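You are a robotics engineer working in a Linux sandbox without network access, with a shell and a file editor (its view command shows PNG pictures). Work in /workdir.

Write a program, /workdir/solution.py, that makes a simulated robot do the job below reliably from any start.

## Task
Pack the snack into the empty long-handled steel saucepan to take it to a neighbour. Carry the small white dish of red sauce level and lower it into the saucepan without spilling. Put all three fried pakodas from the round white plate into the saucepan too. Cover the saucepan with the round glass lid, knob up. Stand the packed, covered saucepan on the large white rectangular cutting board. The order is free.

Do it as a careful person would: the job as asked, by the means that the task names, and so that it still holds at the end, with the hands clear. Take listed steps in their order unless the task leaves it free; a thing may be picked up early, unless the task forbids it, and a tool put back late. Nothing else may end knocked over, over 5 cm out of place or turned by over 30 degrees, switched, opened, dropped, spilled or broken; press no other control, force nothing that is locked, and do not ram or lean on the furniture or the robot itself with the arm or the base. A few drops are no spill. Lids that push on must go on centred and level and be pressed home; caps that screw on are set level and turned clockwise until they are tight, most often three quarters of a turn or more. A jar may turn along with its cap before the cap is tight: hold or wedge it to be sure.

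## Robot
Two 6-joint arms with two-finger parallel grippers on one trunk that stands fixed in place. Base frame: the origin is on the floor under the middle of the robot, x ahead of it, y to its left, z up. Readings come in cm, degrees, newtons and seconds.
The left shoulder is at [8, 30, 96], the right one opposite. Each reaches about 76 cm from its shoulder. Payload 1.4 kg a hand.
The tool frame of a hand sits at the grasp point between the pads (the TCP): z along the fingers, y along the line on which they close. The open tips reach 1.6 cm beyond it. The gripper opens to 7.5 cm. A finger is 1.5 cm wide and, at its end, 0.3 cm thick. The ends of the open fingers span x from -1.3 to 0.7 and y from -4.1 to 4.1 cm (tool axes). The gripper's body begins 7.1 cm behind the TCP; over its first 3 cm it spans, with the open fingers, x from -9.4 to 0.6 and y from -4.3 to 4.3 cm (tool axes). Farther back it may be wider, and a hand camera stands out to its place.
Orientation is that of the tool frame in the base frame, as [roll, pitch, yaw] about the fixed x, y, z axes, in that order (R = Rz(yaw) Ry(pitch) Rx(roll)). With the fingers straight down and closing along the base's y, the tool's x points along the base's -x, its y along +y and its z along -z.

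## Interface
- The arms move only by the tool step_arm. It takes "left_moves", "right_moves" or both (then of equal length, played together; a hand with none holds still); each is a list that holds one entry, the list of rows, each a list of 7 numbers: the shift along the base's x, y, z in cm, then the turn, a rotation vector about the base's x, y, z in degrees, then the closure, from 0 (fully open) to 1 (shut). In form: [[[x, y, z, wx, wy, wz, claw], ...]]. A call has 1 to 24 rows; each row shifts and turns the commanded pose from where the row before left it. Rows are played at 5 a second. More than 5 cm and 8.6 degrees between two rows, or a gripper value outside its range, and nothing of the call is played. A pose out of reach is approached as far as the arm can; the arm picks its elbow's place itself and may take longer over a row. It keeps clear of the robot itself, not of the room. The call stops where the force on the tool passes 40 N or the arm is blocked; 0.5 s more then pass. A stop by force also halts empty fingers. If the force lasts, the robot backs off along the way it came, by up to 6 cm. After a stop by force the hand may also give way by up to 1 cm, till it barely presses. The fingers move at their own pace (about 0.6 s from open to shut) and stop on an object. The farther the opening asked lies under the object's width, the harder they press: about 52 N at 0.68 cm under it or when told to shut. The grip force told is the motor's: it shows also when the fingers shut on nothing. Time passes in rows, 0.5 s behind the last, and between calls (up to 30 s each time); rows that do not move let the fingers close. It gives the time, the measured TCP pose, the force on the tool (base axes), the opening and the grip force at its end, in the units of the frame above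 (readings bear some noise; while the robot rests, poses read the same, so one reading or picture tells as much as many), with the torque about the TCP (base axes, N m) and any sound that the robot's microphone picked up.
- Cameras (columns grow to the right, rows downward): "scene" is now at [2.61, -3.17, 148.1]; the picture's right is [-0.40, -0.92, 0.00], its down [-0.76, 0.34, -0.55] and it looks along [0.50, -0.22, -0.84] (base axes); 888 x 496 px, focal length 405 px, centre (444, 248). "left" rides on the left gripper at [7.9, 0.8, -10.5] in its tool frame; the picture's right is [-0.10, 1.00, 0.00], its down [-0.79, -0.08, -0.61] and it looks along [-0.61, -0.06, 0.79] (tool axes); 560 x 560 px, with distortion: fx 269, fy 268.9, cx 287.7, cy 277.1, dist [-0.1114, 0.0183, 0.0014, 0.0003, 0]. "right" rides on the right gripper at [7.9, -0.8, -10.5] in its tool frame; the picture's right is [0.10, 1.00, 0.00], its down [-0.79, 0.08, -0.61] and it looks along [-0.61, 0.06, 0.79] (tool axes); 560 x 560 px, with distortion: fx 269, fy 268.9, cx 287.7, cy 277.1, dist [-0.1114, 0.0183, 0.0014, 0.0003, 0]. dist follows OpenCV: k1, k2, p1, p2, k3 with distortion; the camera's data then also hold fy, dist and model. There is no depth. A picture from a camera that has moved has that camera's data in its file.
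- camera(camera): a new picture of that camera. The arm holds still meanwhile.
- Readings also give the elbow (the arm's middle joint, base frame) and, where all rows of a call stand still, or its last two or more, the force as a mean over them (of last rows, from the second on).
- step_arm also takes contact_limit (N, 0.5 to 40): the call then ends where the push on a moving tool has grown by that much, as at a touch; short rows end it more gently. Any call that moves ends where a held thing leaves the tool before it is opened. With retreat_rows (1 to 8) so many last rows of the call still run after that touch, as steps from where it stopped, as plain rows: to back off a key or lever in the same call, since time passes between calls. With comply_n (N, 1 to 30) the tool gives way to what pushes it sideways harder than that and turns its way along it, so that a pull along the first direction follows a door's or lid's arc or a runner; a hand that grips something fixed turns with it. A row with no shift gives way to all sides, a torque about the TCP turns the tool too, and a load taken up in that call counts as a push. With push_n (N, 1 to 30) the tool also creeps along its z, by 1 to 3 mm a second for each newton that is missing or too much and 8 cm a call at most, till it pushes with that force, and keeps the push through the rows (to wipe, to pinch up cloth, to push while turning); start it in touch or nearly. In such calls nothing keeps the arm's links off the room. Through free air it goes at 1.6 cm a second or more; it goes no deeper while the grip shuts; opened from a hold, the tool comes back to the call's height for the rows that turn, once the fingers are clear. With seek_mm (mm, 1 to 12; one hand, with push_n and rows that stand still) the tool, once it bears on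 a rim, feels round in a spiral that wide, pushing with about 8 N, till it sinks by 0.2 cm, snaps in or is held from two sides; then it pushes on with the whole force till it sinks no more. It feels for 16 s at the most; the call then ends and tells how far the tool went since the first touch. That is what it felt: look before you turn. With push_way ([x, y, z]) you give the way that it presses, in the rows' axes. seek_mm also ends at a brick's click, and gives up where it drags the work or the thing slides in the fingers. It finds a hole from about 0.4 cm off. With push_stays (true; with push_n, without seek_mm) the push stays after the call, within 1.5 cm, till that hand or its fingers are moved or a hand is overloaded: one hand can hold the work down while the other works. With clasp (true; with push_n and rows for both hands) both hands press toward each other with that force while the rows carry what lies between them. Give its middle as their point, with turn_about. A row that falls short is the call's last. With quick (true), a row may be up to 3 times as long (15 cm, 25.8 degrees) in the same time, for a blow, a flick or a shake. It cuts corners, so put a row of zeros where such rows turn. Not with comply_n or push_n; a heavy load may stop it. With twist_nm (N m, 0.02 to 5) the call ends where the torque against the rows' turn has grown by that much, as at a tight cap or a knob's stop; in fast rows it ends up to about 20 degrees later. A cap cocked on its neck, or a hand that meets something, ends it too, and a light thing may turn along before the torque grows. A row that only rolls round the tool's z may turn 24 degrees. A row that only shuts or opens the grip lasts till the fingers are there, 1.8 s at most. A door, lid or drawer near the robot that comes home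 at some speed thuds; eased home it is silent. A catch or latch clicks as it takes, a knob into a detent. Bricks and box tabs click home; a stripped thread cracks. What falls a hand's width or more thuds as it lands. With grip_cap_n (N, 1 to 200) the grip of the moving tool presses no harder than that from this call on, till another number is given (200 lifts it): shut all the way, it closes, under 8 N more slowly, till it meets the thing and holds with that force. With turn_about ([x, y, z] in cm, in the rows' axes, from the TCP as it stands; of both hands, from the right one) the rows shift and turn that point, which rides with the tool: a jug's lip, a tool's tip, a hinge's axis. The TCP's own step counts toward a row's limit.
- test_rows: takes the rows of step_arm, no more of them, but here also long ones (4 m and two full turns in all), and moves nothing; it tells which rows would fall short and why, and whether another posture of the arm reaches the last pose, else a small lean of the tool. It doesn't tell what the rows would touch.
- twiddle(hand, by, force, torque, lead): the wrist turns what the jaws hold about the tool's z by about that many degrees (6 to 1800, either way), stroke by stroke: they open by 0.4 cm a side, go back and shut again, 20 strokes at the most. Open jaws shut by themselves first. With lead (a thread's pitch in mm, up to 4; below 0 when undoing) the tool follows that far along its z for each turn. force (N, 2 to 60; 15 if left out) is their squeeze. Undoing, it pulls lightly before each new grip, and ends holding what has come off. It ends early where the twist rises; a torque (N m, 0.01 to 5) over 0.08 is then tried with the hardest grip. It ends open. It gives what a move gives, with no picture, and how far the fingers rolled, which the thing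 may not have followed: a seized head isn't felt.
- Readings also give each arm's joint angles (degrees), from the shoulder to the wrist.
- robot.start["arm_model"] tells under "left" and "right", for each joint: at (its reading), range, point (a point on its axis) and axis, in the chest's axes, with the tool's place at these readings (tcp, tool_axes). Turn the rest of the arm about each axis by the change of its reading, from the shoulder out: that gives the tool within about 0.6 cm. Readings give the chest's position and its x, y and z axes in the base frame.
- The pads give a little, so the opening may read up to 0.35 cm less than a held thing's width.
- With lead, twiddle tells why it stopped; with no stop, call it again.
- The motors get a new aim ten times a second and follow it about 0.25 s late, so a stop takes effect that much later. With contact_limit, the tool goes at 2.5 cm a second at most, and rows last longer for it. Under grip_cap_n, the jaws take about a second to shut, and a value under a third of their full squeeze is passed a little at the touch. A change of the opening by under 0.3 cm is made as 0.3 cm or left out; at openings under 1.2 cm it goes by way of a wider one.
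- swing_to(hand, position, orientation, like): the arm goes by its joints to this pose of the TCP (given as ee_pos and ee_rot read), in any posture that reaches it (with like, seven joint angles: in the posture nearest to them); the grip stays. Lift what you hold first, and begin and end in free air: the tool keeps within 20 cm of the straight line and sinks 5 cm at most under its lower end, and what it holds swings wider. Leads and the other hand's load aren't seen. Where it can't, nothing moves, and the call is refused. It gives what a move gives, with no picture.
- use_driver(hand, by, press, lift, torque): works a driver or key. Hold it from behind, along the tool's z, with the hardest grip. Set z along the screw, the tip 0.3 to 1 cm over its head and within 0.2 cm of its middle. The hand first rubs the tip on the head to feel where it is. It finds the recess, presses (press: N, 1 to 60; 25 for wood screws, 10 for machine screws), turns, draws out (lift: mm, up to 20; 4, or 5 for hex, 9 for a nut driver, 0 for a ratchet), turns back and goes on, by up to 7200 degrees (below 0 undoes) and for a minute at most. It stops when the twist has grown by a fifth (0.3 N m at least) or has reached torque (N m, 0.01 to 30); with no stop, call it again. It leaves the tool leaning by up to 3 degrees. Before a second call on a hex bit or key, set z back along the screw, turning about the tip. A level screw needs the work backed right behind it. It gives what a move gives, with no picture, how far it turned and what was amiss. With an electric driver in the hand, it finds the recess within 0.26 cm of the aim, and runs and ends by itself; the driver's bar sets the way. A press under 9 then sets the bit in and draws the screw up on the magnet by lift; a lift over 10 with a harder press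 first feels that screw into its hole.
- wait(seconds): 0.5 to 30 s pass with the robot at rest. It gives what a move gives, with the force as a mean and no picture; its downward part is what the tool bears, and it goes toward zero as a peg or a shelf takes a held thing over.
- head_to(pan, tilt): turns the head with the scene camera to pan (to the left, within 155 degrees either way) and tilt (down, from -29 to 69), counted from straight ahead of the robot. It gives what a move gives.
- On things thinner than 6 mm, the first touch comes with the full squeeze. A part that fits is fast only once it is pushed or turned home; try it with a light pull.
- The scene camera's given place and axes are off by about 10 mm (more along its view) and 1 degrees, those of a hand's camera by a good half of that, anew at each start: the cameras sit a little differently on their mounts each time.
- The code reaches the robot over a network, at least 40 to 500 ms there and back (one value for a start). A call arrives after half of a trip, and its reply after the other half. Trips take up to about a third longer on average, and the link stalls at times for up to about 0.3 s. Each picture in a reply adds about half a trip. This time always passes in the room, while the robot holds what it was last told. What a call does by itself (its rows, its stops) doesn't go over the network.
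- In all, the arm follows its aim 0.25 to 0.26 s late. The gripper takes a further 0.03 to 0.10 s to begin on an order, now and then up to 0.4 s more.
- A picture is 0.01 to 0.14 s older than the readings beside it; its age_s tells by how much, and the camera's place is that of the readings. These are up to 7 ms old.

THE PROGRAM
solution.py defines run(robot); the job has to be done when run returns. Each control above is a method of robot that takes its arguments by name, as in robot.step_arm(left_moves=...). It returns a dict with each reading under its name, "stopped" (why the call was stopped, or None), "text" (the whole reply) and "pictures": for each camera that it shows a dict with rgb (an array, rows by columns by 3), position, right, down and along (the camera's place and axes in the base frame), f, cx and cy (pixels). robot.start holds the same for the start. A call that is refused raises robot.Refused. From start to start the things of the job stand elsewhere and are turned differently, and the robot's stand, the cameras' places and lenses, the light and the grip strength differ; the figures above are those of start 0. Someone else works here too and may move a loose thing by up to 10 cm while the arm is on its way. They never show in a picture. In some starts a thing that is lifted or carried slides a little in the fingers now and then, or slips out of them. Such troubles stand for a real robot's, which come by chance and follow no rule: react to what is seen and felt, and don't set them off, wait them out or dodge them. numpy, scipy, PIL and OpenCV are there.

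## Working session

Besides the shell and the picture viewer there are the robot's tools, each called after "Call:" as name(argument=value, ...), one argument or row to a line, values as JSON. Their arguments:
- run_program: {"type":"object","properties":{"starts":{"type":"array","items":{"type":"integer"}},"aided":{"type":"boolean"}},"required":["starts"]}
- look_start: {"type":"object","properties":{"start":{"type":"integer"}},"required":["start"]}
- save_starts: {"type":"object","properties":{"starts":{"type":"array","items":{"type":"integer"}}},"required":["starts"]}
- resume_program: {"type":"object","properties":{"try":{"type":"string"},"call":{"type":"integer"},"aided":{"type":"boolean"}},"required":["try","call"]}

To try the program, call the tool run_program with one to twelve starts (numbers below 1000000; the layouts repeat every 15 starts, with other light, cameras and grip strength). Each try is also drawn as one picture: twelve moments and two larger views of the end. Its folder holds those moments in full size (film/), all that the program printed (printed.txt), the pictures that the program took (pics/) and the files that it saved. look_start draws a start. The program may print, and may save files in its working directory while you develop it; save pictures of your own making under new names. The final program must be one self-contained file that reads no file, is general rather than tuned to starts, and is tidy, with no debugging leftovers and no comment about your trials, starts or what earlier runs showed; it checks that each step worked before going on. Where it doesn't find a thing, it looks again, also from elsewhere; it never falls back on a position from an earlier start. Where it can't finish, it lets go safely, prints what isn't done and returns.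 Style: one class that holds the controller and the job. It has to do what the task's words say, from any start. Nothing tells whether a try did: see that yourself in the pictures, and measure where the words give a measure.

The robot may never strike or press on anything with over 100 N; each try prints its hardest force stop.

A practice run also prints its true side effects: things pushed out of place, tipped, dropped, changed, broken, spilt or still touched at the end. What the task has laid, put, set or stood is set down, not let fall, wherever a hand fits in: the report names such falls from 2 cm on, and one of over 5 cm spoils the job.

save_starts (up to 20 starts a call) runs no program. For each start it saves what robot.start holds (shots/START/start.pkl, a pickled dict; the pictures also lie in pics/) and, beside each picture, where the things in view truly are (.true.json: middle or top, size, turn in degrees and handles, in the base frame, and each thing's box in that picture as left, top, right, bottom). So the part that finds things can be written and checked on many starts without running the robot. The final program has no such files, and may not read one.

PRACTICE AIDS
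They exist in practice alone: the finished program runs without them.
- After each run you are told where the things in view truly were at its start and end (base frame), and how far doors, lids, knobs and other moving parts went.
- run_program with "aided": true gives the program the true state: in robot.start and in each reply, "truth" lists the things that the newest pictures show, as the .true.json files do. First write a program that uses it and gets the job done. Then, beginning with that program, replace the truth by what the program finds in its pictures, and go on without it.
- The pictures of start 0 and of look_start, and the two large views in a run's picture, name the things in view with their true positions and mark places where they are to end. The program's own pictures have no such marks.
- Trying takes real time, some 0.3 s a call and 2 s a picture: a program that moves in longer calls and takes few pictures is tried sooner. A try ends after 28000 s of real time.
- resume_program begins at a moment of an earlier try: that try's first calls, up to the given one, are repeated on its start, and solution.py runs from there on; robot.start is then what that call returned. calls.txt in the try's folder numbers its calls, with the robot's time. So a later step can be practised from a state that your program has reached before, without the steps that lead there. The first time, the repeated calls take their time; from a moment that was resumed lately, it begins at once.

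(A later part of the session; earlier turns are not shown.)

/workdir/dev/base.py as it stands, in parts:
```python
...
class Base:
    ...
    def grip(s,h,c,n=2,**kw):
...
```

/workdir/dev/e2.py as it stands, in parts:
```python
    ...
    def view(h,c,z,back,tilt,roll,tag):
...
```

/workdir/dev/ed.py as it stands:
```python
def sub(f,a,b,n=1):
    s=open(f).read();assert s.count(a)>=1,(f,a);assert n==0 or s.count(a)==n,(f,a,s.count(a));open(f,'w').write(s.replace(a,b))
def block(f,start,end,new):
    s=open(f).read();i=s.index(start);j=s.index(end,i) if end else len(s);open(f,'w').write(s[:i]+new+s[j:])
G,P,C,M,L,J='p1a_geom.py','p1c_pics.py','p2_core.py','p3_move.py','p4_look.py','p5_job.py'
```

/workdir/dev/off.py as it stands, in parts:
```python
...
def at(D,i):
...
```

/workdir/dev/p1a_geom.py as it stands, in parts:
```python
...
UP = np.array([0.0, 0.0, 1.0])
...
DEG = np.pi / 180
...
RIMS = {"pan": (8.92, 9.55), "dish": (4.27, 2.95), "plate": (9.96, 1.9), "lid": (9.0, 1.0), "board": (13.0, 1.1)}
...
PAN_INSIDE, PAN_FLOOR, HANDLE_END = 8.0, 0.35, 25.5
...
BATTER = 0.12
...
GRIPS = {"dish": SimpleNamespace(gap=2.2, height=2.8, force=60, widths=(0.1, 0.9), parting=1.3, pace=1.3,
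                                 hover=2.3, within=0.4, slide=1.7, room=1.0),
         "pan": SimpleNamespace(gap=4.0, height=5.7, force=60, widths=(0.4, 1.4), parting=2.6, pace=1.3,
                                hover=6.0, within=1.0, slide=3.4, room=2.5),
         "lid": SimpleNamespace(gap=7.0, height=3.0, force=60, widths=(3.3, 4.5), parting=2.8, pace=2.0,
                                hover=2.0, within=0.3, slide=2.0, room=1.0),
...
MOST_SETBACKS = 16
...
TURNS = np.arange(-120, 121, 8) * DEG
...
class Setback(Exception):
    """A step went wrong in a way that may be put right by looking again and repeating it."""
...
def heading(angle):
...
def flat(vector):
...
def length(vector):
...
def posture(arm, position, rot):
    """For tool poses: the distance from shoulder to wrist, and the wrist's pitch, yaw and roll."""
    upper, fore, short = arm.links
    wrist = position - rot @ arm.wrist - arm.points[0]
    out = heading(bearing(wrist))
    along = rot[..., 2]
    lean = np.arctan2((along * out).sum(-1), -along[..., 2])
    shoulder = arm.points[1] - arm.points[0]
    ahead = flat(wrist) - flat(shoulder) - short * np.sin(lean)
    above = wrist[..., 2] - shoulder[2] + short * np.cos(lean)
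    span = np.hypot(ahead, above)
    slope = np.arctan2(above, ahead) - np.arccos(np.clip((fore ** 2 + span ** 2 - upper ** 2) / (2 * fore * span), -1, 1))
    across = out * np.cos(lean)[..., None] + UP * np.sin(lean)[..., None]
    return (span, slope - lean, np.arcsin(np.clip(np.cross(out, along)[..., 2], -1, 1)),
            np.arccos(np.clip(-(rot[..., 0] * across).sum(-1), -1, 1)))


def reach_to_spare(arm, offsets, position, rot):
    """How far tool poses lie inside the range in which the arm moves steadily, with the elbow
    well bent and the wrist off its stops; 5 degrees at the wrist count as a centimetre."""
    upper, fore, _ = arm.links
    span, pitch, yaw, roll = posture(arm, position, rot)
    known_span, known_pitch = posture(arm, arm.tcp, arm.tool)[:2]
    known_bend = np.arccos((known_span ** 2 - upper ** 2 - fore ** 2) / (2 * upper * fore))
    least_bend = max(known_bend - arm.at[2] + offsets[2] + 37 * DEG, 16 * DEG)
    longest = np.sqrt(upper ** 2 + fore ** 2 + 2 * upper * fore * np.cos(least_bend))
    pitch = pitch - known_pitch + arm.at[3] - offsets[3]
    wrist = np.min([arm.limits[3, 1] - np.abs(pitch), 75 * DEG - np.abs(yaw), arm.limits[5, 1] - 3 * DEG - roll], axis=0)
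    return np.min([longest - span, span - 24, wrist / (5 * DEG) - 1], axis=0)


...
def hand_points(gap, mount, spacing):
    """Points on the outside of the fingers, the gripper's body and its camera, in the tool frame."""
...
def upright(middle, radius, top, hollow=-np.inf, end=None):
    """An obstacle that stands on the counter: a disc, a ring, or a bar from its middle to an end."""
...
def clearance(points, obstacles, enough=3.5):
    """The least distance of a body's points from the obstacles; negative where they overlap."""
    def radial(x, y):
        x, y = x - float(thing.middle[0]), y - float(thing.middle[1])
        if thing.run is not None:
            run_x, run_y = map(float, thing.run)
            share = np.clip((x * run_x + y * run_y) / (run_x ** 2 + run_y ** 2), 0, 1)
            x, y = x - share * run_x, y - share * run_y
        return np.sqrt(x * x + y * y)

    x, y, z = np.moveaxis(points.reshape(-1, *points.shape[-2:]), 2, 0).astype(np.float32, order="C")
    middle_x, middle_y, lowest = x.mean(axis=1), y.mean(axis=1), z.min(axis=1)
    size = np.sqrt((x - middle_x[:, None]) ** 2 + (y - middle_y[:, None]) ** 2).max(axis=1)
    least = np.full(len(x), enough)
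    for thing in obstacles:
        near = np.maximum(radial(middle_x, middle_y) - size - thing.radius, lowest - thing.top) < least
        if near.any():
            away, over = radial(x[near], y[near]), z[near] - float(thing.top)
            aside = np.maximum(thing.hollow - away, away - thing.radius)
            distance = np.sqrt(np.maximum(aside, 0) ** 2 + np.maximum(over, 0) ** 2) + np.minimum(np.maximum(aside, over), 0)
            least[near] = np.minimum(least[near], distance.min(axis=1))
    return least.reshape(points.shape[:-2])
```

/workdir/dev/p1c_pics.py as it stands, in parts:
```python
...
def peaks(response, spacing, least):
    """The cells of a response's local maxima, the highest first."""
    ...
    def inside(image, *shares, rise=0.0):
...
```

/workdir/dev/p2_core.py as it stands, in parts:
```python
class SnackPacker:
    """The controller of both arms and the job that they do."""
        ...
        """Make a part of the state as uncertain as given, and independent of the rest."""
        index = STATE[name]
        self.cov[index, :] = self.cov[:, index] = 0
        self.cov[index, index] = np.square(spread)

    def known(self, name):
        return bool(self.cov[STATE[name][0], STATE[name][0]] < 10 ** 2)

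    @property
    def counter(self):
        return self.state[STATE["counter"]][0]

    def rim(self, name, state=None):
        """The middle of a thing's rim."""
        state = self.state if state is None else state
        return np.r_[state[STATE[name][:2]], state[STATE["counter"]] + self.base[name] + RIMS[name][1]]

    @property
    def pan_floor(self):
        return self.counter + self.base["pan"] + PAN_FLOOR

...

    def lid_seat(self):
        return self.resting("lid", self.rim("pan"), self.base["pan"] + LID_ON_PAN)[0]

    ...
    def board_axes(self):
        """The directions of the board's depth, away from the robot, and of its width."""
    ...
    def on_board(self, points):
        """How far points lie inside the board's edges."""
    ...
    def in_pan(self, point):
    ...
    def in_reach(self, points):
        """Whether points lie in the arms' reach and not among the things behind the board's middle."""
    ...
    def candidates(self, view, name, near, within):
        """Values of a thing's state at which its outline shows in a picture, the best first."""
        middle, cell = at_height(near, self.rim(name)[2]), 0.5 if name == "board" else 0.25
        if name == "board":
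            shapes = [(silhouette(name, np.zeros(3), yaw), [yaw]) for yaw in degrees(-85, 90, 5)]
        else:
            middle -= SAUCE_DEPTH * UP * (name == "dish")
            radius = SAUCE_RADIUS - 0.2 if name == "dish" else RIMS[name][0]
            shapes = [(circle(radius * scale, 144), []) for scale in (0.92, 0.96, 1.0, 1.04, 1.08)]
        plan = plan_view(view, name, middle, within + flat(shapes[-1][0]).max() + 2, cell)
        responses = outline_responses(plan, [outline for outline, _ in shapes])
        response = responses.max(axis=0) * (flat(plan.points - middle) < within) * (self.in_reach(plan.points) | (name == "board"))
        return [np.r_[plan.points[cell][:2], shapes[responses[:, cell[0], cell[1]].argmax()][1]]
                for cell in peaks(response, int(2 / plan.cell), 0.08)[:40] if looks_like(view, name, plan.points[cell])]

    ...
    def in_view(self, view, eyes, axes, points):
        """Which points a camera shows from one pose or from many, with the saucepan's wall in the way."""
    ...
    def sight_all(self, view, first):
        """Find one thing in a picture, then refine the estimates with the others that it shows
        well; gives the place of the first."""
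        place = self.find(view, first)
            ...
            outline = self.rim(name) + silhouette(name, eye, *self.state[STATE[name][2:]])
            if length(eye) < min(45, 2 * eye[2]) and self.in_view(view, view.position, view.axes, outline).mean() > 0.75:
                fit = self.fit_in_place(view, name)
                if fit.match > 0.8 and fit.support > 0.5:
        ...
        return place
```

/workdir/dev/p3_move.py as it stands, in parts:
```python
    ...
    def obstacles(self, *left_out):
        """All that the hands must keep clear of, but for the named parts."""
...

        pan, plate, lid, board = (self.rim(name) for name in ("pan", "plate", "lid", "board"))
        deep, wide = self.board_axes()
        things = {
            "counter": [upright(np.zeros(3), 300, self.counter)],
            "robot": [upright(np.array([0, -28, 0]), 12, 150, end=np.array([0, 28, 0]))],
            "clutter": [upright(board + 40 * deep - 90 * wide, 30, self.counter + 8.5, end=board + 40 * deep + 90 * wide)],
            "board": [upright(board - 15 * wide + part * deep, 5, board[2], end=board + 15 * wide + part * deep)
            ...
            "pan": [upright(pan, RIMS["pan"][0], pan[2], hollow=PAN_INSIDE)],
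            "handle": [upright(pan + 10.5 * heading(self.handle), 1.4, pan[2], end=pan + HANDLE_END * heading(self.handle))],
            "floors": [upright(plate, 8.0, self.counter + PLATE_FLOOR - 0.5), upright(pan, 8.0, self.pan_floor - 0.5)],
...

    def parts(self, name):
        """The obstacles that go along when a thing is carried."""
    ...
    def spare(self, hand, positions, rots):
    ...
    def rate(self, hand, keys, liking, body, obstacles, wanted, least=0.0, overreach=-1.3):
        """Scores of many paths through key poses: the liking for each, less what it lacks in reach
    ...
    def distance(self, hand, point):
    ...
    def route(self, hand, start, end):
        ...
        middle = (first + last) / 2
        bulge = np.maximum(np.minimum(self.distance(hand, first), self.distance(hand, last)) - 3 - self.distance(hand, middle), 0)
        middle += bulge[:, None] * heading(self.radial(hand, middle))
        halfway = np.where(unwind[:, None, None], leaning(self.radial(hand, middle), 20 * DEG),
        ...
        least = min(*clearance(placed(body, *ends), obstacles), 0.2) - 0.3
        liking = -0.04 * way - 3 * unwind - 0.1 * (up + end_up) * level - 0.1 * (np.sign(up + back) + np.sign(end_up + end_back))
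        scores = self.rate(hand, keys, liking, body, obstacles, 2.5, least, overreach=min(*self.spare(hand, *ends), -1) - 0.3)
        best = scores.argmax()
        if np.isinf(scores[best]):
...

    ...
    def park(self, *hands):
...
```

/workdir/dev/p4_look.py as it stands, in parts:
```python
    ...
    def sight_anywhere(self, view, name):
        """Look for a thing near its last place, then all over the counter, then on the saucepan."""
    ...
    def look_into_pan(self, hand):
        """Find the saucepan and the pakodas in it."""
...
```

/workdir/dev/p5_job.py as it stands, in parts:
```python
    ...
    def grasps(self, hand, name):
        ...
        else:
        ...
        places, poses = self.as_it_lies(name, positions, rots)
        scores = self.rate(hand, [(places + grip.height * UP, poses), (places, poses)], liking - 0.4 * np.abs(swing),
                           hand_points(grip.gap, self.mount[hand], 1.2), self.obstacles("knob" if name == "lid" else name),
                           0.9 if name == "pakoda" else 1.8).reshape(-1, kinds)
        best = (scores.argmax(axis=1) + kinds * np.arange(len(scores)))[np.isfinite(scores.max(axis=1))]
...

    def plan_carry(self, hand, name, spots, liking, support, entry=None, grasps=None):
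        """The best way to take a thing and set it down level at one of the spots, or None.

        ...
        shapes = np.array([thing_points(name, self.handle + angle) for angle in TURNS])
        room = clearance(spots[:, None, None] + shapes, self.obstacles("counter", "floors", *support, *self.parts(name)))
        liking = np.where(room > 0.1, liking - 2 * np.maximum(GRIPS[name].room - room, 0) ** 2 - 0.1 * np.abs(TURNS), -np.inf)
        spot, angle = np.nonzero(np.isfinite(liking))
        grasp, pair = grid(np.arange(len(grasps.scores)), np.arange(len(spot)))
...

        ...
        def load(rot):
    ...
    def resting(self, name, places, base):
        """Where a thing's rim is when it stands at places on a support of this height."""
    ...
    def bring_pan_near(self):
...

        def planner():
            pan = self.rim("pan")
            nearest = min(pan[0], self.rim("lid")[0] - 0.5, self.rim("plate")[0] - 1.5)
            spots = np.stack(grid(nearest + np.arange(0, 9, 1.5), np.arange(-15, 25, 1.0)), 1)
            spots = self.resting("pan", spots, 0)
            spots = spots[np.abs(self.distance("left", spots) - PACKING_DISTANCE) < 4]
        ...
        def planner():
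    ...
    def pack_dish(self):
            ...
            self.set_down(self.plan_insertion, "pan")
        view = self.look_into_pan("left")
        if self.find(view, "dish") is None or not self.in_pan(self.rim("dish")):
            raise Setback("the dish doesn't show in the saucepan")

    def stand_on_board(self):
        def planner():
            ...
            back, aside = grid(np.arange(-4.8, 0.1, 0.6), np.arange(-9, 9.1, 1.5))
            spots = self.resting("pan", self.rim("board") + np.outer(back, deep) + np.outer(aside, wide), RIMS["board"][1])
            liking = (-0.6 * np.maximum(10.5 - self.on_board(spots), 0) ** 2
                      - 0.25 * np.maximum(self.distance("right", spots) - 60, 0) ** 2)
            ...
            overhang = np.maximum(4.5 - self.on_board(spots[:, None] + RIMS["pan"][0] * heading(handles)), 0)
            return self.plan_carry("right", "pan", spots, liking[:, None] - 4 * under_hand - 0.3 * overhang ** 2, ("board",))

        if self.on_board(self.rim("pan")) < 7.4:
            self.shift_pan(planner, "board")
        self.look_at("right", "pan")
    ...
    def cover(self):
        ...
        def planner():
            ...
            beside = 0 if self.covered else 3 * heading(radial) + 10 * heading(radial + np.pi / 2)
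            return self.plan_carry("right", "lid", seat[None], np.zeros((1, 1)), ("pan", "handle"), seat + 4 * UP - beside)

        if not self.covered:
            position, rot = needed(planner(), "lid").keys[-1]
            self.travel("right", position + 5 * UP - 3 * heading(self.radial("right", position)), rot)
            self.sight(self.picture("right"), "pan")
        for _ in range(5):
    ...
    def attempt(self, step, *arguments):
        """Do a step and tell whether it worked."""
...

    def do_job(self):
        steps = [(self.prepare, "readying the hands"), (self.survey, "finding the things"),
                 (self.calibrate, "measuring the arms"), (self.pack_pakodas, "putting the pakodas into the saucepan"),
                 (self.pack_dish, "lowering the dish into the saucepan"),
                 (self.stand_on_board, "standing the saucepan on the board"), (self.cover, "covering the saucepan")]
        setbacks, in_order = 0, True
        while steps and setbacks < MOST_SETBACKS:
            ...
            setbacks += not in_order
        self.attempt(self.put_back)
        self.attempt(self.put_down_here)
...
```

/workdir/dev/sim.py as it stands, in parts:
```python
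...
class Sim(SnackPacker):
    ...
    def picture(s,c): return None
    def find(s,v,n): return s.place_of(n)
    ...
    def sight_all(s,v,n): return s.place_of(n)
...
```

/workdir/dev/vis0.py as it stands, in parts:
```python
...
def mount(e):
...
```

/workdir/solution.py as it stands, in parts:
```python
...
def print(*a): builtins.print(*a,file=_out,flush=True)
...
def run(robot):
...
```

View /workdir/runs/027_start41/film.png

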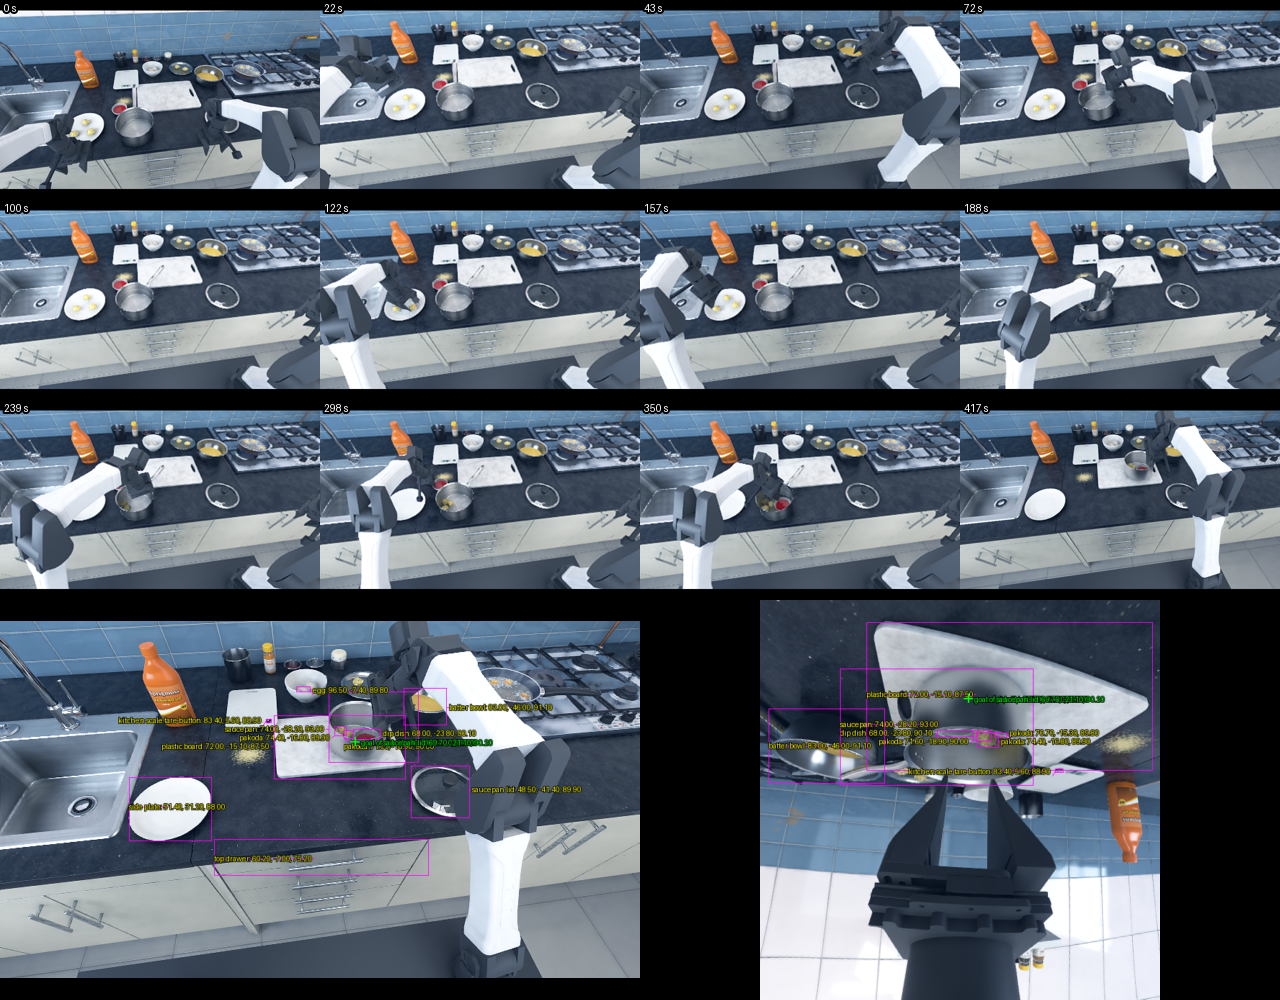

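```bash
cd /workdir/dev; cat > e.py <<'E'
from ed import *
sub(J,'''        view = self.look_into_pan("left")
        if self.find(view, "dish") is None or not self.in_pan(self.rim("dish")):
            raise Setback("the dish doesn't show in the saucepan")
''','''        seen = self.find(self.look_into_pan("left"), "dish") is not None
        if not seen:
            self.park("left")
            seen = self.sight_anywhere(self.picture("scene"), "dish")
        if not seen or not self.in_pan(self.rim("dish")):
            raise Setback("the dish doesn't show in the saucepan")
''')
sub(J,'''        if self.on_board(self.rim("pan")) < 7.4:
            self.shift_pan''','''        if not self.pan_on_board:
            self.shift_pan''')
sub(J,'''        if self.on_board(self.rim("pan")) < 7.4:
            raise''','''        if not self.pan_on_board:
            raise''')
sub(C,'''    def lid_seat(self):''','''    @property
    def pan_on_board(self):
        return self.on_board(self.rim("pan")) > PAN_INSIDE - 0.6

    def lid_seat(self):''')
sub(J,'''        def planner():
            seat = self.lid_seat()
''','''        def planner():
            if not self.covered and not self.pan_on_board:
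                raise Setback("the saucepan no longer stands on the board")
            seat = self.lid_seat()
''')
sub(J,'''        if not self.covered:
            position, rot''','''        if not self.covered:
            if not self.pan_on_board:
                self.stand_on_board()
            position, rot''')
block(J,'        setbacks, in_order = 0, True','        self.attempt(self.put_back)','''        setbacks, upset = 0, False
        while steps and setbacks < MOST_SETBACKS:
            if upset and self.known("board"):
                upset = not self.attempt(self.recover)
            else:
                upset = not self.attempt(steps[0][0])
                if not upset:
                    steps.pop(0)
            setbacks += upset
''')
sub(J,'''    def do_job(self):
''','''    def do_job(self):
        """Go through the steps; after a setback, recover and take up the same step again."""
''')
E
python e.py; cat p1c_pics.py; cat p[0-9]*.py | awk 'length>120{print FILENAME": "FNR": "length}' | wc -l; for f in p[0-9]*.py; do awk -v f=$f 'length>120{print f":"FNR":"length}' $f; done | tr '\n' ' '
```

```text
# ---------------------------------------------------------------------------- pictures

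def read_picture(picture):
    """A picture with its camera's data, and images in which the sauce and the batter stand out bright."""
    rgb = cv2.GaussianBlur(picture["rgb"].astype(np.float32), (0, 0), 0.8)
    grey = rgb.mean(axis=2)
    white = np.percentile(grey, 98)
    cast = np.median(rgb[(grey > 0.7 * white) & (grey <= 0.95 * white)], axis=0)
    red, green, blue = np.moveaxis(rgb * cast.mean() / cast, 2, 0)
    sauce = 150 * np.maximum(red - green - np.maximum(green - blue, 0), 0) / (red + 40)
    batter = (np.minimum(red, green) - blue - np.maximum(red - 1.25 * green, 0)) / (green + 40)
    return SimpleNamespace(rgb=picture["rgb"], grey=grey, white=white, hidden=np.zeros(grey.shape, bool),
                           coloured={"dish": sauce, "pakoda": batter},
                           position=np.array(picture["position"], float),
                           axes=nearest_rotation([picture[k] for k in ("right", "down", "along")]),
                           focal=np.array([picture["f"], picture.get("fy", picture["f"])], float),
                           centre=np.array([picture["cx"], picture["cy"]], float),
                           lens=np.array(picture.get("dist", np.zeros(5)), float))


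def to_pixels(view, points):
    """Pixels of points given in the camera's own axes."""
    depth = np.maximum(points[..., 2], 1e-2)
    x, y = points[..., 0] / depth, points[..., 1] / depth
    k1, k2, p1, p2, k3 = view.lens
    r2 = np.minimum(x * x + y * y, 4.0)
    gain = 1 + r2 * (k1 + r2 * (k2 + r2 * k3))
    return view.centre + view.focal * np.stack([x * gain + 2 * p1 * x * y + p2 * (r2 + 2 * x * x),
                                                y * gain + 2 * p2 * x * y + p1 * (r2 + 2 * y * y)], -1)


def project(view, points):
    return to_pixels(view, (points - view.position) @ view.axes.T)


def visible(view, pixels):
    size = np.array(view.grey.shape[::-1])
    index = np.clip(pixels, 0, size - 1).round().astype(int)
    inside = ((pixels > 2) & (pixels < size - 3)).all(axis=-1)
    return inside & ~view.hidden[index[..., 1], index[..., 0]]


def sample(image, pixels):
    return map_coordinates(image, [pixels[..., 1], pixels[..., 0]], order=1, mode="nearest")


def plan_view(view, name, middle, half, cell):
    """A thing's image as seen from straight above, on the level plane through a point."""
    count = next_fast_len(int(2 * half / cell))
    steps = (np.arange(count) - count / 2) * cell
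    points = middle + np.stack(np.meshgrid(steps, steps, [0.0], indexing="ij"), -1)[:, :, 0]
    pixels = project(view, points)
    image = cv2.remap(view.coloured.get(name, view.grey), np.clip(pixels, -9, 2000).astype(np.float32), None,
                      cv2.INTER_LINEAR, borderMode=cv2.BORDER_REPLICATE)
    return SimpleNamespace(points=points, image=image, cell=cell, seen=visible(view, pixels))


def silhouette(name, eye, yaw=0.0):
    """The anticlockwise outline of a thing seen from a point, both relative to the middle of its rim.
    For the dish it is the outline of the sauce, as far as the rim leaves that in view."""
    if name == "board":
        sides = heading(yaw + np.repeat(np.arange(4), 18) * np.pi / 2)
        out, along = np.repeat(np.tile([BOARD_SIZE, BOARD_SIZE[::-1]], (2, 1)), 18, axis=0).T[..., None] / 2
        points = sides * out + np.cross(UP, sides) * (along - 2) * np.tile(np.linspace(-1, 1, 18), 4)[:, None]
        return points - RIMS[name][1] * UP * (((eye - points) * sides).sum(axis=1) > 0)[:, None]
    if name == "dish":
        points = circle(SAUCE_RADIUS) - SAUCE_DEPTH * UP
        points = points + (eye - points) * SAUCE_DEPTH / (max(eye[2], 0.5) + SAUCE_DEPTH)
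        return points * np.minimum(1, DISH_INSIDE / flat(points))[:, None]
    return circle(RIMS[name][0])


def outline_responses(plan, outlines):
    """For each outline, how well the edges of a plan view run along it when it lies at each cell."""
    down, across = np.gradient(cv2.GaussianBlur(plan.image, (0, 0), 0.25 / plan.cell), plan.cell)
    spectrum = fft2((down + 1j * across) ** 2 * plan.seen / (down ** 2 + across ** 2 + 20 ** 2))
    responses = []
    for outline in outlines:
        normals = -np.exp(2j * bearing(np.roll(outline, -1, axis=0) - np.roll(outline, 1, axis=0)))
        kernel = np.zeros(spectrum.shape, np.complex64)
        np.add.at(kernel, tuple(np.round(outline[:, :2] / plan.cell).astype(int).T), normals / len(outline))
        responses.append(ifft2(spectrum * fft2(kernel).conj()).real)
    return np.array(responses)


def peaks(response, spacing, least):
    """The cells of a response's local maxima, the highest first."""
    cells = np.argwhere((response == maximum_filter(response, spacing)) & (response > least))
    return [tuple(cell) for cell in cells[np.argsort(-response[tuple(cells.T)])]]


def find_edges(view, name, pixels, units, span):
    """For each point of an outline: its outward normal, as long as its unit, the offset of the
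    nearby edge from bright to dark along it, whether that edge is clear, and whether the place
    is in view. Before something white, steel may be the darker side."""
    tangent = np.roll(pixels, -1, axis=0) - np.roll(pixels, 1, axis=0)
    normal = np.stack([-tangent[:, 1], tangent[:, 0]], 1) * (units / (flat(tangent) + 1e-9))[:, None]
    offsets = np.arange(-span, span + 0.01, 0.5)
    line = pixels[:, None] + offsets[:, None] * normal[:, None]
    image = view.coloured.get(name, view.grey)
    step = sample(image, line - 0.75 * normal[:, None]) - sample(image, line + 0.75 * normal[:, None])
    if name in ("pan", "lid"):
        beyond = np.min([sample(image, line + out * normal[:, None]) for out in (1.5, 4, 7)], axis=0)
        step = np.where(beyond > 0.62 * view.white, np.abs(step), step)
    best = (step * (1 - 0.3 * (offsets / span) ** 2)).argmax(axis=1)
    inner = np.clip(best, 1, len(offsets) - 2)
    before, at, after = (step[np.arange(len(pixels)), inner + k] for k in (-1, 0, 1))
    offset = offsets[inner] + 0.25 * np.clip((before - after) / (before - 2 * at + after - 1e-9), -2, 2)
    in_view = visible(view, line).all(axis=1)
    return normal, offset, in_view & (at > 5) & (best == inner), in_view


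def fit_outline(view, name, outline, guess, mean, cov, free, spans):
    """Fit the free values of a state with a Gaussian prior, so that outline(state), a closed row
    of points in camera axes, lies on the picture's edges. Offsets count in pixels or, close to
    the camera, in larger units."""
    state = guess.copy()
    for span in spans:
        points = outline(state)
        pixels, units = to_pixels(view, points), np.clip(20 / length(points), 1, 2.5)
        normal, offset, clear, in_view = find_edges(view, name, pixels, units, span)
        slopes = np.zeros((len(pixels), len(state)))
        for k in free:
            nudged = state.copy()
            nudged[k] += 1e-4
            slopes[:, k] = ((to_pixels(view, outline(nudged)) - pixels) * normal).sum(axis=1) / units ** 2 / 1e-4
        rest, prior = offset, np.linalg.inv(cov)
        for scale in (span / 2, span / 3, span / 4, span / 5):
            weight = clear / (1 + (rest / scale) ** 2) ** 2 / max(1.0, span / 3) ** 2
            information = prior + slopes.T @ (weight[:, None] * slopes)
            step = np.linalg.solve(information, slopes.T @ (weight * offset) + prior @ (mean - state))
            rest = offset - slopes @ step
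        state = state + step
    on_edge = clear & (np.abs(rest) < 1.2)
    return SimpleNamespace(state=state, cov=np.linalg.inv(information), support=on_edge.mean(),
                           match=on_edge.sum() / max(in_view.sum(), 1))


def fit_band(view, name, middle):
    """How the lid or the dish lies near a place, from both edges of its rim: the first three values
    of the fit are its shift, the other two its tilt about x and y."""
    inner, edges = (circle(GLASS_RADIUS, 60) + 0.1 * UP, "lid") if name == "lid" else (circle(DISH_INSIDE, 60), "plate")
    band = np.vstack([circle(RIMS[name][0], 60), inner[::-1]])
    cov = np.diag(np.square([2, 2, 0.6, 10 * DEG, 10 * DEG]))

    def outline(state):
        return (placed(band, middle + state[:3], turn(np.r_[state[3:], 0])) - view.position) @ view.axes.T

    poses = (0.4, 0, 0), (0.4, 0.3, 7), (1.1, 0.4, 6), (1.6, 0.4, 9), (2.4, 0.6, 14), (3.5, 0.7, 0)
    guesses = [np.r_[miss * way[:2], rise, tilt * DEG * np.cross(way, UP)[:2]]
               for way in circle(1, 8) for miss, rise, tilt in poses]
    fits = [fit_outline(view, edges, outline, guess, np.zeros(5), cov, range(5), (10, 6, 4, 3)) for guess in guesses]
    return max(fits, key=lambda fit: fit.support)


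def looks_like(view, name, rim):
    """Whether what lies inside a rim at this place looks like the thing of that name."""
    def inside(image, *shares, rise=0.0):
        pixels = project(view, rim + rise * UP + np.vstack([circle(RIMS[name][0] * share, 36) for share in shares]))
        pixels = pixels[visible(view, pixels)]
        return sample(image, pixels) if len(pixels) > 10 else np.array([np.nan])

    if name == "dish":
        return np.percentile(inside(view.coloured[name], 0.2, 0.4, 0.6), 70) > 35
    if name == "lid":
        return np.median(inside(view.grey, 0.05, 0.1, rise=KNOB_OVER_RIM)) < 0.45 * view.white
    low, middle = np.percentile(inside(view.grey, 0.45, 0.6, 0.75, 0.82), [20, 50]) / view.white
    if name == "pan":
        return low < 0.7 and middle > 0.2 and np.percentile(inside(view.coloured["pakoda"], 0.3, 0.6, 0.8), 70) < 2 * BATTER
    return low > 0.6


def handle_scores(view, rim):
    """For each whole degree round the saucepan, how clearly a pair of edges runs outward there."""
    angles, radii = degrees(0, 359, 1), np.linspace(11, HANDLE_END - 1.5, 24)[:, None, None]
    line = rim + radii * heading(angles) - np.interp(radii, *HANDLE_PROFILE) * UP
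    offsets = np.arange(0.6, 1.7, 0.25)[:, None, None, None]
    edges, shown = [], True
    for side in (-1, 1):
        pixels = project(view, line + offsets * heading(angles + side * np.pi / 2))
        grey = sample(view.grey, pixels).reshape(len(offsets), 4, -1, len(angles))
        step = np.abs(np.median(grey[2:] - grey[:-2], axis=2)).max(axis=0)
        edges.append(step / (step + 12))
        shown = shown & visible(view, pixels).reshape(grey.shape).all(axis=(0, 2))
    return gaussian_filter1d(((np.minimum(*edges) - 0.35) * shown).mean(axis=0), 1.0, mode="wrap")


def find_pakodas(view, middle, radius):
    """The middles of the pakodas that lie within a radius of a point, at that point's height."""
    plan = plan_view(view, "pakoda", middle, radius + 4, 0.15)
    batter = ((plan.image > BATTER) & plan.seen).astype(np.uint8)
    batter = cv2.morphologyEx(batter, cv2.MORPH_CLOSE, cv2.getStructuringElement(cv2.MORPH_ELLIPSE, (5, 5)))
    thickness = plan.cell * cv2.GaussianBlur(cv2.distanceTransform(batter, cv2.DIST_L2, 5), (0, 0), 1.5)
    cores = []
    for cell in peaks(thickness, int(1.6 / plan.cell), 0.75):
        if all(flat(plan.points[cell] - other) > 2.3 for other in cores):
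            cores.append(plan.points[cell])
    if not cores:
        return []
    points, colours = plan.points[batter > 0], plan.image[batter > 0]
    distances = flat(points - np.array(cores)[:, None])
    blobs = (distances == distances.min(axis=0)) & (distances < 2.3)
    found = [points[blob].mean(axis=0) for blob in blobs if colours[blob].mean() > 1.5 * BATTER]
    return [place for place in found if flat(place - middle) < radius]


def narrow_side(view, place):
    """The direction across which a pakoda is narrowest, as a complex number with twice its angle.
    The more oblong the pakoda, the larger the number."""
    plan = plan_view(view, "pakoda", place, 3.5, 0.15)
    batter = ((plan.image > BATTER) & plan.seen & (flat(plan.points - place) < 2.5)).astype(np.uint8)
    batter = cv2.morphologyEx(batter, cv2.MORPH_CLOSE, cv2.getStructuringElement(cv2.MORPH_ELLIPSE, (11, 11)))
    points, eye = plan.points[batter > 0] @ [1, 1j, 0], view.position - place
    return (PAKODA_MIDDLE * (eye @ [1, 1j, 0]) / eye[2]) ** 2 - 4 * np.mean((points - points.mean()) ** 2)


def gripper_outline(view):
    """The dark gripper against a bright background: its mask and its contour."""
    large = cv2.resize(view.rgb.max(axis=2).astype(np.float32), None, fx=4, fy=4, interpolation=cv2.INTER_CUBIC)
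    dark = cv2.morphologyEx((large < 100).astype(np.uint8), cv2.MORPH_OPEN, np.ones((7, 7)))
    labels = cv2.connectedComponents(dark)[1]
    body = (labels == labels[int(0.9 * len(labels)), labels.shape[1] // 2]).astype(np.uint8)
    contour = max(cv2.findContours(body, cv2.RETR_EXTERNAL, cv2.CHAIN_APPROX_NONE)[0], key=len)
    return body[2::4, 2::4], contour[:, 0] / 4 - 0.375


def fit_mount(view, side, gap, position, axes):
    """The hand camera's true place and axes in the tool frame, from the corners of the fingers."""
    corners = (FINGER_CORNERS + np.outer(FINGER_SIDES, [0, gap / 2, 0])) * [1, side, 1]
    ways = np.array([[0, -1], [0, -1], [1, 0], [-1, 0], [-0.7, -0.7]]) * [side, 1]
    contour = gripper_outline(view)[1]

    def expected(x):
        return to_pixels(view, (corners - position - x[:3] @ axes) @ (turn(x[3:]) @ axes).T)

    x = np.zeros(6)
    for windows in ([45, 45, 70, 70, 0], [12, 12, 20, 20, 14]):
        found, weight = expected(x), np.zeros((5, 1))
        for k, window in enumerate(windows):
            near = contour[flat(contour - found[k]) < window]
            if len(near):
                reach = near @ ways[k]
                found[k], weight[k] = near[reach > reach.max() - 0.6].mean(axis=0), 2 if k < 2 else 1
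        fit = least_squares(lambda x: np.r_[(weight * (expected(x) - found)).ravel(),
                                            x / [0.35, 0.35, 0.8, 0.007, 0.007, 0.007]], x, loss="soft_l1")
        x = fit.x
    good = weight.all() and np.sort(np.abs(fit.fun[:10]))[-3] < 1.5
    return SimpleNamespace(position=position + x[:3] @ axes, axes=turn(x[3:]) @ axes, good=good)


17
p1a_geom.py:279:122 p1a_geom.py:295:121 p1a_geom.py:363:125 p1c_pics.py:169:124 p2_core.py:220:131 p2_core.py:379:121 p3_move.py:13:123 p3_move.py:21:125 p3_move.py:160:130 p3_move.py:170:129 p3_move.py:171:126 p5_job.py:27:123 p5_job.py:41:121 p5_job.py:42:126 p5_job.py:351:123 p5_job.py:357:125 p5_job.py:374:123 
```

```bash
cd /workdir/dev; cat > e.py <<'E'
from ed import *
sub(G,'''    slope = np.arctan2(above, ahead) - np.arccos(np.clip((fore ** 2 + span ** 2 - upper ** 2) / (2 * fore * span), -1, 1))
''','''    at_wrist = np.arccos(np.clip((fore ** 2 + span ** 2 - upper ** 2) / (2 * fore * span), -1, 1))
    slope = np.arctan2(above, ahead) - at_wrist
''')
sub(G,'''    wrist = np.min([arm.limits[3, 1] - np.abs(pitch), 75 * DEG - np.abs(yaw), arm.limits[5, 1] - 3 * DEG - roll], axis=0)
    return np.min([longest - span, span - 24, wrist / (5 * DEG) - 1], axis=0)''','''    wrist = [arm.limits[3, 1] - np.abs(pitch), 75 * DEG - np.abs(yaw), arm.limits[5, 1] - 3 * DEG - roll]
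    return np.min([longest - span, span - 24, np.min(wrist, axis=0) / (5 * DEG) - 1], axis=0)''')
sub(G,'''            distance = np.sqrt(np.maximum(aside, 0) ** 2 + np.maximum(over, 0) ** 2) + np.minimum(np.maximum(aside, over), 0)
            least[near] = np.minimum(least[near], distance.min(axis=1))''','''            outside = np.sqrt(np.maximum(aside, 0) ** 2 + np.maximum(over, 0) ** 2)
            least[near] = np.minimum(least[near], (outside + np.minimum(np.maximum(aside, over), 0)).min(axis=1))''')
sub(P,'''        return low < 0.7 and middle > 0.2 and np.percentile(inside(view.coloured["pakoda"], 0.3, 0.6, 0.8), 70) < 2 * BATTER''',
'''        batter = np.percentile(inside(view.coloured["pakoda"], 0.3, 0.6, 0.8), 70)
        return low < 0.7 and middle > 0.2 and batter < 2 * BATTER''')
sub(C,'''        response = responses.max(axis=0) * (flat(plan.points - middle) < within) * (self.in_reach(plan.points) | (name == "board"))
''','''        possible = (flat(plan.points - middle) < within) & (self.in_reach(plan.points) | (name == "board"))
        best = peaks(responses.max(axis=0) * possible, int(2 / plan.cell), 0.08)[:40]
''')
sub(C,'for cell in peaks(response, int(2 / plan.cell), 0.08)[:40] if looks_like','for cell in best if looks_like')
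sub(C,'''            if length(eye) < min(45, 2 * eye[2]) and self.in_view(view, view.position, view.axes, outline).mean() > 0.75:
''','''            shown = self.in_view(view, view.position, view.axes, outline).mean()
            if length(eye) < min(45, 2 * eye[2]) and shown > 0.75:
''')
sub(M,'''        deep, wide = self.board_axes()
        things''','''        deep, wide = self.board_axes()
        behind, handle = board + 40 * deep, heading(self.handle)
        things''')
sub(M,'upright(board + 40 * deep - 90 * wide, 30, self.counter + 8.5, end=board + 40 * deep + 90 * wide)','upright(behind - 90 * wide, 30, self.counter + 8.5, end=behind + 90 * wide)')
sub(M,'upright(pan + 10.5 * heading(self.handle), 1.4, pan[2], end=pan + HANDLE_END * heading(self.handle))','upright(pan + 10.5 * handle, 1.4, pan[2], end=pan + HANDLE_END * handle)')
sub(M,'''        bulge = np.maximum(np.minimum(self.distance(hand, first), self.distance(hand, last)) - 3 - self.distance(hand, middle), 0)
''','''        nearer = np.minimum(self.distance(hand, first), self.distance(hand, last))
        bulge = np.maximum(nearer - 3 - self.distance(hand, middle), 0)
''')
sub(M,'''        liking = -0.04 * way - 3 * unwind - 0.1 * (up + end_up) * level - 0.1 * (np.sign(up + back) + np.sign(end_up + end_back))
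        scores = self.rate(hand, keys, liking, body, obstacles, 2.5, least, overreach=min(*self.spare(hand, *ends), -1) - 0.3)
''','''        overreach = min(*self.spare(hand, *ends), -1) - 0.3
        corners = np.sign(up + back) + np.sign(end_up + end_back)
        liking = -0.04 * way - 3 * unwind - 0.1 * (up + end_up) * level - 0.1 * corners
        scores = self.rate(hand, keys, liking, body, obstacles, 2.5, least, overreach)
''')
sub(J,'''        scores = self.rate(hand, [(places + grip.height * UP, poses), (places, poses)], liking - 0.4 * np.abs(swing),
                           hand_points(grip.gap, self.mount[hand], 1.2), self.obstacles("knob" if name == "lid" else name),
                           0.9 if name == "pakoda" else 1.8).reshape(-1, kinds)''','''        obstacles = self.obstacles("knob" if name == "lid" else name)
        scores = self.rate(hand, [(places + grip.height * UP, poses), (places, poses)], liking - 0.4 * np.abs(swing),
                           hand_points(grip.gap, self.mount[hand], 1.2), obstacles,
                           0.9 if name == "pakoda" else 1.8).reshape(-1, kinds)''')
sub(J,'''        room = clearance(spots[:, None, None] + shapes, self.obstacles("counter", "floors", *support, *self.parts(name)))
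        liking = np.where(room > 0.1, liking - 2 * np.maximum(GRIPS[name].room - room, 0) ** 2 - 0.1 * np.abs(TURNS), -np.inf)
''','''        others = self.obstacles("counter", "floors", *support, *self.parts(name))
        room = clearance(spots[:, None, None] + shapes, others)
        cramped = 2 * np.maximum(GRIPS[name].room - room, 0) ** 2
        liking = np.where(room > 0.1, liking - cramped - 0.1 * np.abs(TURNS), -np.inf)
''')
sub(J,'''            spots = self.resting("pan", self.rim("board") + np.outer(back, deep) + np.outer(aside, wide), RIMS["board"][1])
''','''            spots = self.rim("board") + np.outer(back, deep) + np.outer(aside, wide)
            spots = self.resting("pan", spots, RIMS["board"][1])
''')
sub(J,'''            return self.plan_carry("right", "pan", spots, liking[:, None] - 4 * under_hand - 0.3 * overhang ** 2, ("board",))
''','''            merit = liking[:, None] - 4 * under_hand - 0.3 * overhang ** 2
            return self.plan_carry("right", "pan", spots, merit, ("board",))
''')
sub(J,'''            return self.plan_carry("right", "lid", seat[None], np.zeros((1, 1)), ("pan", "handle"), seat + 4 * UP - beside)
''','''            entry = seat + 4 * UP - beside
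            return self.plan_carry("right", "lid", seat[None], np.zeros((1, 1)), ("pan", "handle"), entry)
''')
E
python e.py; for f in p[0-9]*.py; do awk -v f=$f 'length>120{print f":"FNR":"length}' $f; done
cat > final.sh <<'E'
#!/bin/bash
cd /workdir/dev
{ cat p1a_geom.py p1c_pics.py p2_core.py; echo; cat p3_move.py; echo; cat p4_look.py; echo; cat p5_job.py; printf '\n\ndef run(robot):\n    SnackPacker(robot).do_job()\n'; } > ${1:-../solution.py}
E
chmod +x final.sh; ./final.sh /tmp/fin.py; python - <<'E'
import re,ast
s=open('/tmp/fin.py').read();t=ast.parse(s)
names=[n.id for x in t.body if isinstance(x,ast.Assign) for tg in x.targets for n in ast.walk(tg) if isinstance(n,ast.Name)]+[x.name for x in ast.walk(t) if isinstance(x,ast.FunctionDef)]
print([n for n in names if len(re.findall(r'\b'+n+r'\b',s))<2]);print(len(s.split('\n')))
print([i for i,l in enumerate(s.split('\n')) if l.startswith('    # ---')], re.findall(r'\n{4,}',s))
E
grep -n -B3 -A2 "^    # ---\|^class Snack\|^# ---" /tmp/fin.py | grep -v "^--" | cut -c1-60 | head -80; python -m pyflakes /tmp/fin.py 2>&1 | head
```

```text
['__init__']
1811
[648, 765, 1005, 1074, 1218, 1349, 1568] []
95-    return plan
96-
97-
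98:# -------------------------------------------------------
99-
100-def grid(*ranges):
223-    return tip - rot @ FINGERTIP, rot
224-
225-
226:# ------------------------------------------------------
227-
228-def read_arm(model, chest):
297-    return np.min([longest - span, span - 24, np.min(wri
298-
299-
300:# ------------------------------------------------------
301-
302-def spaced(first, last, spacing):
366-    return least.reshape(points.shape[:-2])
367-
368-
369:# ------------------------------------------------------
370-
371-def read_picture(picture):
617-    return SimpleNamespace(position=position + x[:3] @ a
618-
619-
620:class SnackPacker:
621-    """The controller of both arms and the job that they
622-
646-            shift = forward(arm, working)[2][:3] / 0.5
647-            self.cov[np.ix_(STATE[hand], STATE[hand])] =
648-
649:    # --------------------------------------------------
650-
651-    def forget(self, name, spread):
763-    def gap(self, hand):
764-        return self.reading[hand + "_finger_gap"]
765-
766:    # --------------------------------------------------
767-
768-    def picture(self, camera):
1003-                    self.state, self.cov = fit.state, f
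1004-        return place
1005-
1006:    # -------------------------------------------------
1007-
1008-    def obstacles(self, *left_out):
1072-    def distance(self, hand, point):
1073-        return flat(point - self.arm[hand].points[1])
1074-
1075:    # -------------------------------------------------
1076-
1077-    def play(self, rows, **options):
1216-                self.travel(hand, *self.park_pose(hand)
1217-
1218-
1219:    # -------------------------------------------------
1220-
1221-    def prepare(self):
1347-        return place
1348-
1349-
1350:    # -------------------------------------------------
1351-
1352-    def grasps(self, hand, name):
1566-        places = np.atleast_2d(places)
1567-        return np.c_[places[:, :2], np.full(len(places)
1568-
1569:    # -------------------------------------------------
1570-
1571-    def bring_pan_near(self):
python3.13: No module named pyflakes
```

```bash
cd /workdir/dev; sed -i 's/cat p3_move.py; echo; cat p4_look.py; echo; cat p5_job.py/cat p3_move.py p4_look.py p5_job.py/' final.sh; ./final.sh; grep -n -B2 "^    # ---" ../solution.py | cut -c1-50 | sed -n '9,24p'; cat > t_q.py <<'E'
exec(open('off.py').read())
D=pickle.load(open('../runs/025_start47/log.pkl','rb'))
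i=[k for k,e in enumerate(D['log']) if 'survey' in e['tag']][0]
b,v=at(D,i)
for n in ["board", "plate", "pan", "dish", "lid"]: print(n,b.sight_anywhere(v,n),b.rim(n))
i=[k for k,e in enumerate(D['log']) if 'calibrate/look_at' in e['tag']][0]
b,v=at(D,i);print(b.sight_all(v,'plate'),b.pan_on_board)
E
python t_q.py & python sim.py "[7]" | cut -c1-150; wait
```

```text
1004-        return place
1005-
1006:    # ---------------------------------------
--
1073-        return flat(point - self.arm[hand].po
1074-
1075:    # ---------------------------------------
--
1216-                self.travel(hand, *self.park_
1217-
1218:    # ---------------------------------------
--
1346-        return place
1347-
1348:    # ---------------------------------------
--
board True [ 77.51 -19.62  88.22]
plate True [56.45 25.92 89.06]
pan True [49.9   2.61 96.71]
dish True [67.02  8.73 90.11]
lid True [ 51.52 -45.33  88.16]
[56.79 26.09 88.96] False
The job is done.
7 d55.9 hd0.0 T261 calls106 elbow42 cpu26 
   PAN [ 47. -10.] -> [44.5 -3. ] turn-56 sc-1.0 rows24 max2.4/4.2 way33 end0.0 
   take th4 close7 ytilt3 z89.5 sp3.4 
   take th4 close-12 ytilt-4 z89.5 sp3.1 
   take th10 close-5 ytilt-10 z89.8 sp2.8 
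   dish th45 sw-4 sp1.4 -> [51.5 16.3] d45.6 room2.7 sp10.8 sc0.0 
   dish th28 sw25 sp7.3 -> r3.1@75 room0.6 sp0.7 sc-0.4 
   PAN [44.5 -3. ] -> [ 69.  -30.1] turn-16 sc-0.4 rows24 max2.7/4.7 way63 end0.0 
   lid th61 sw0 sp1.7 -> r0.0@0 room3.5 sp1.6 sc-0.0
```

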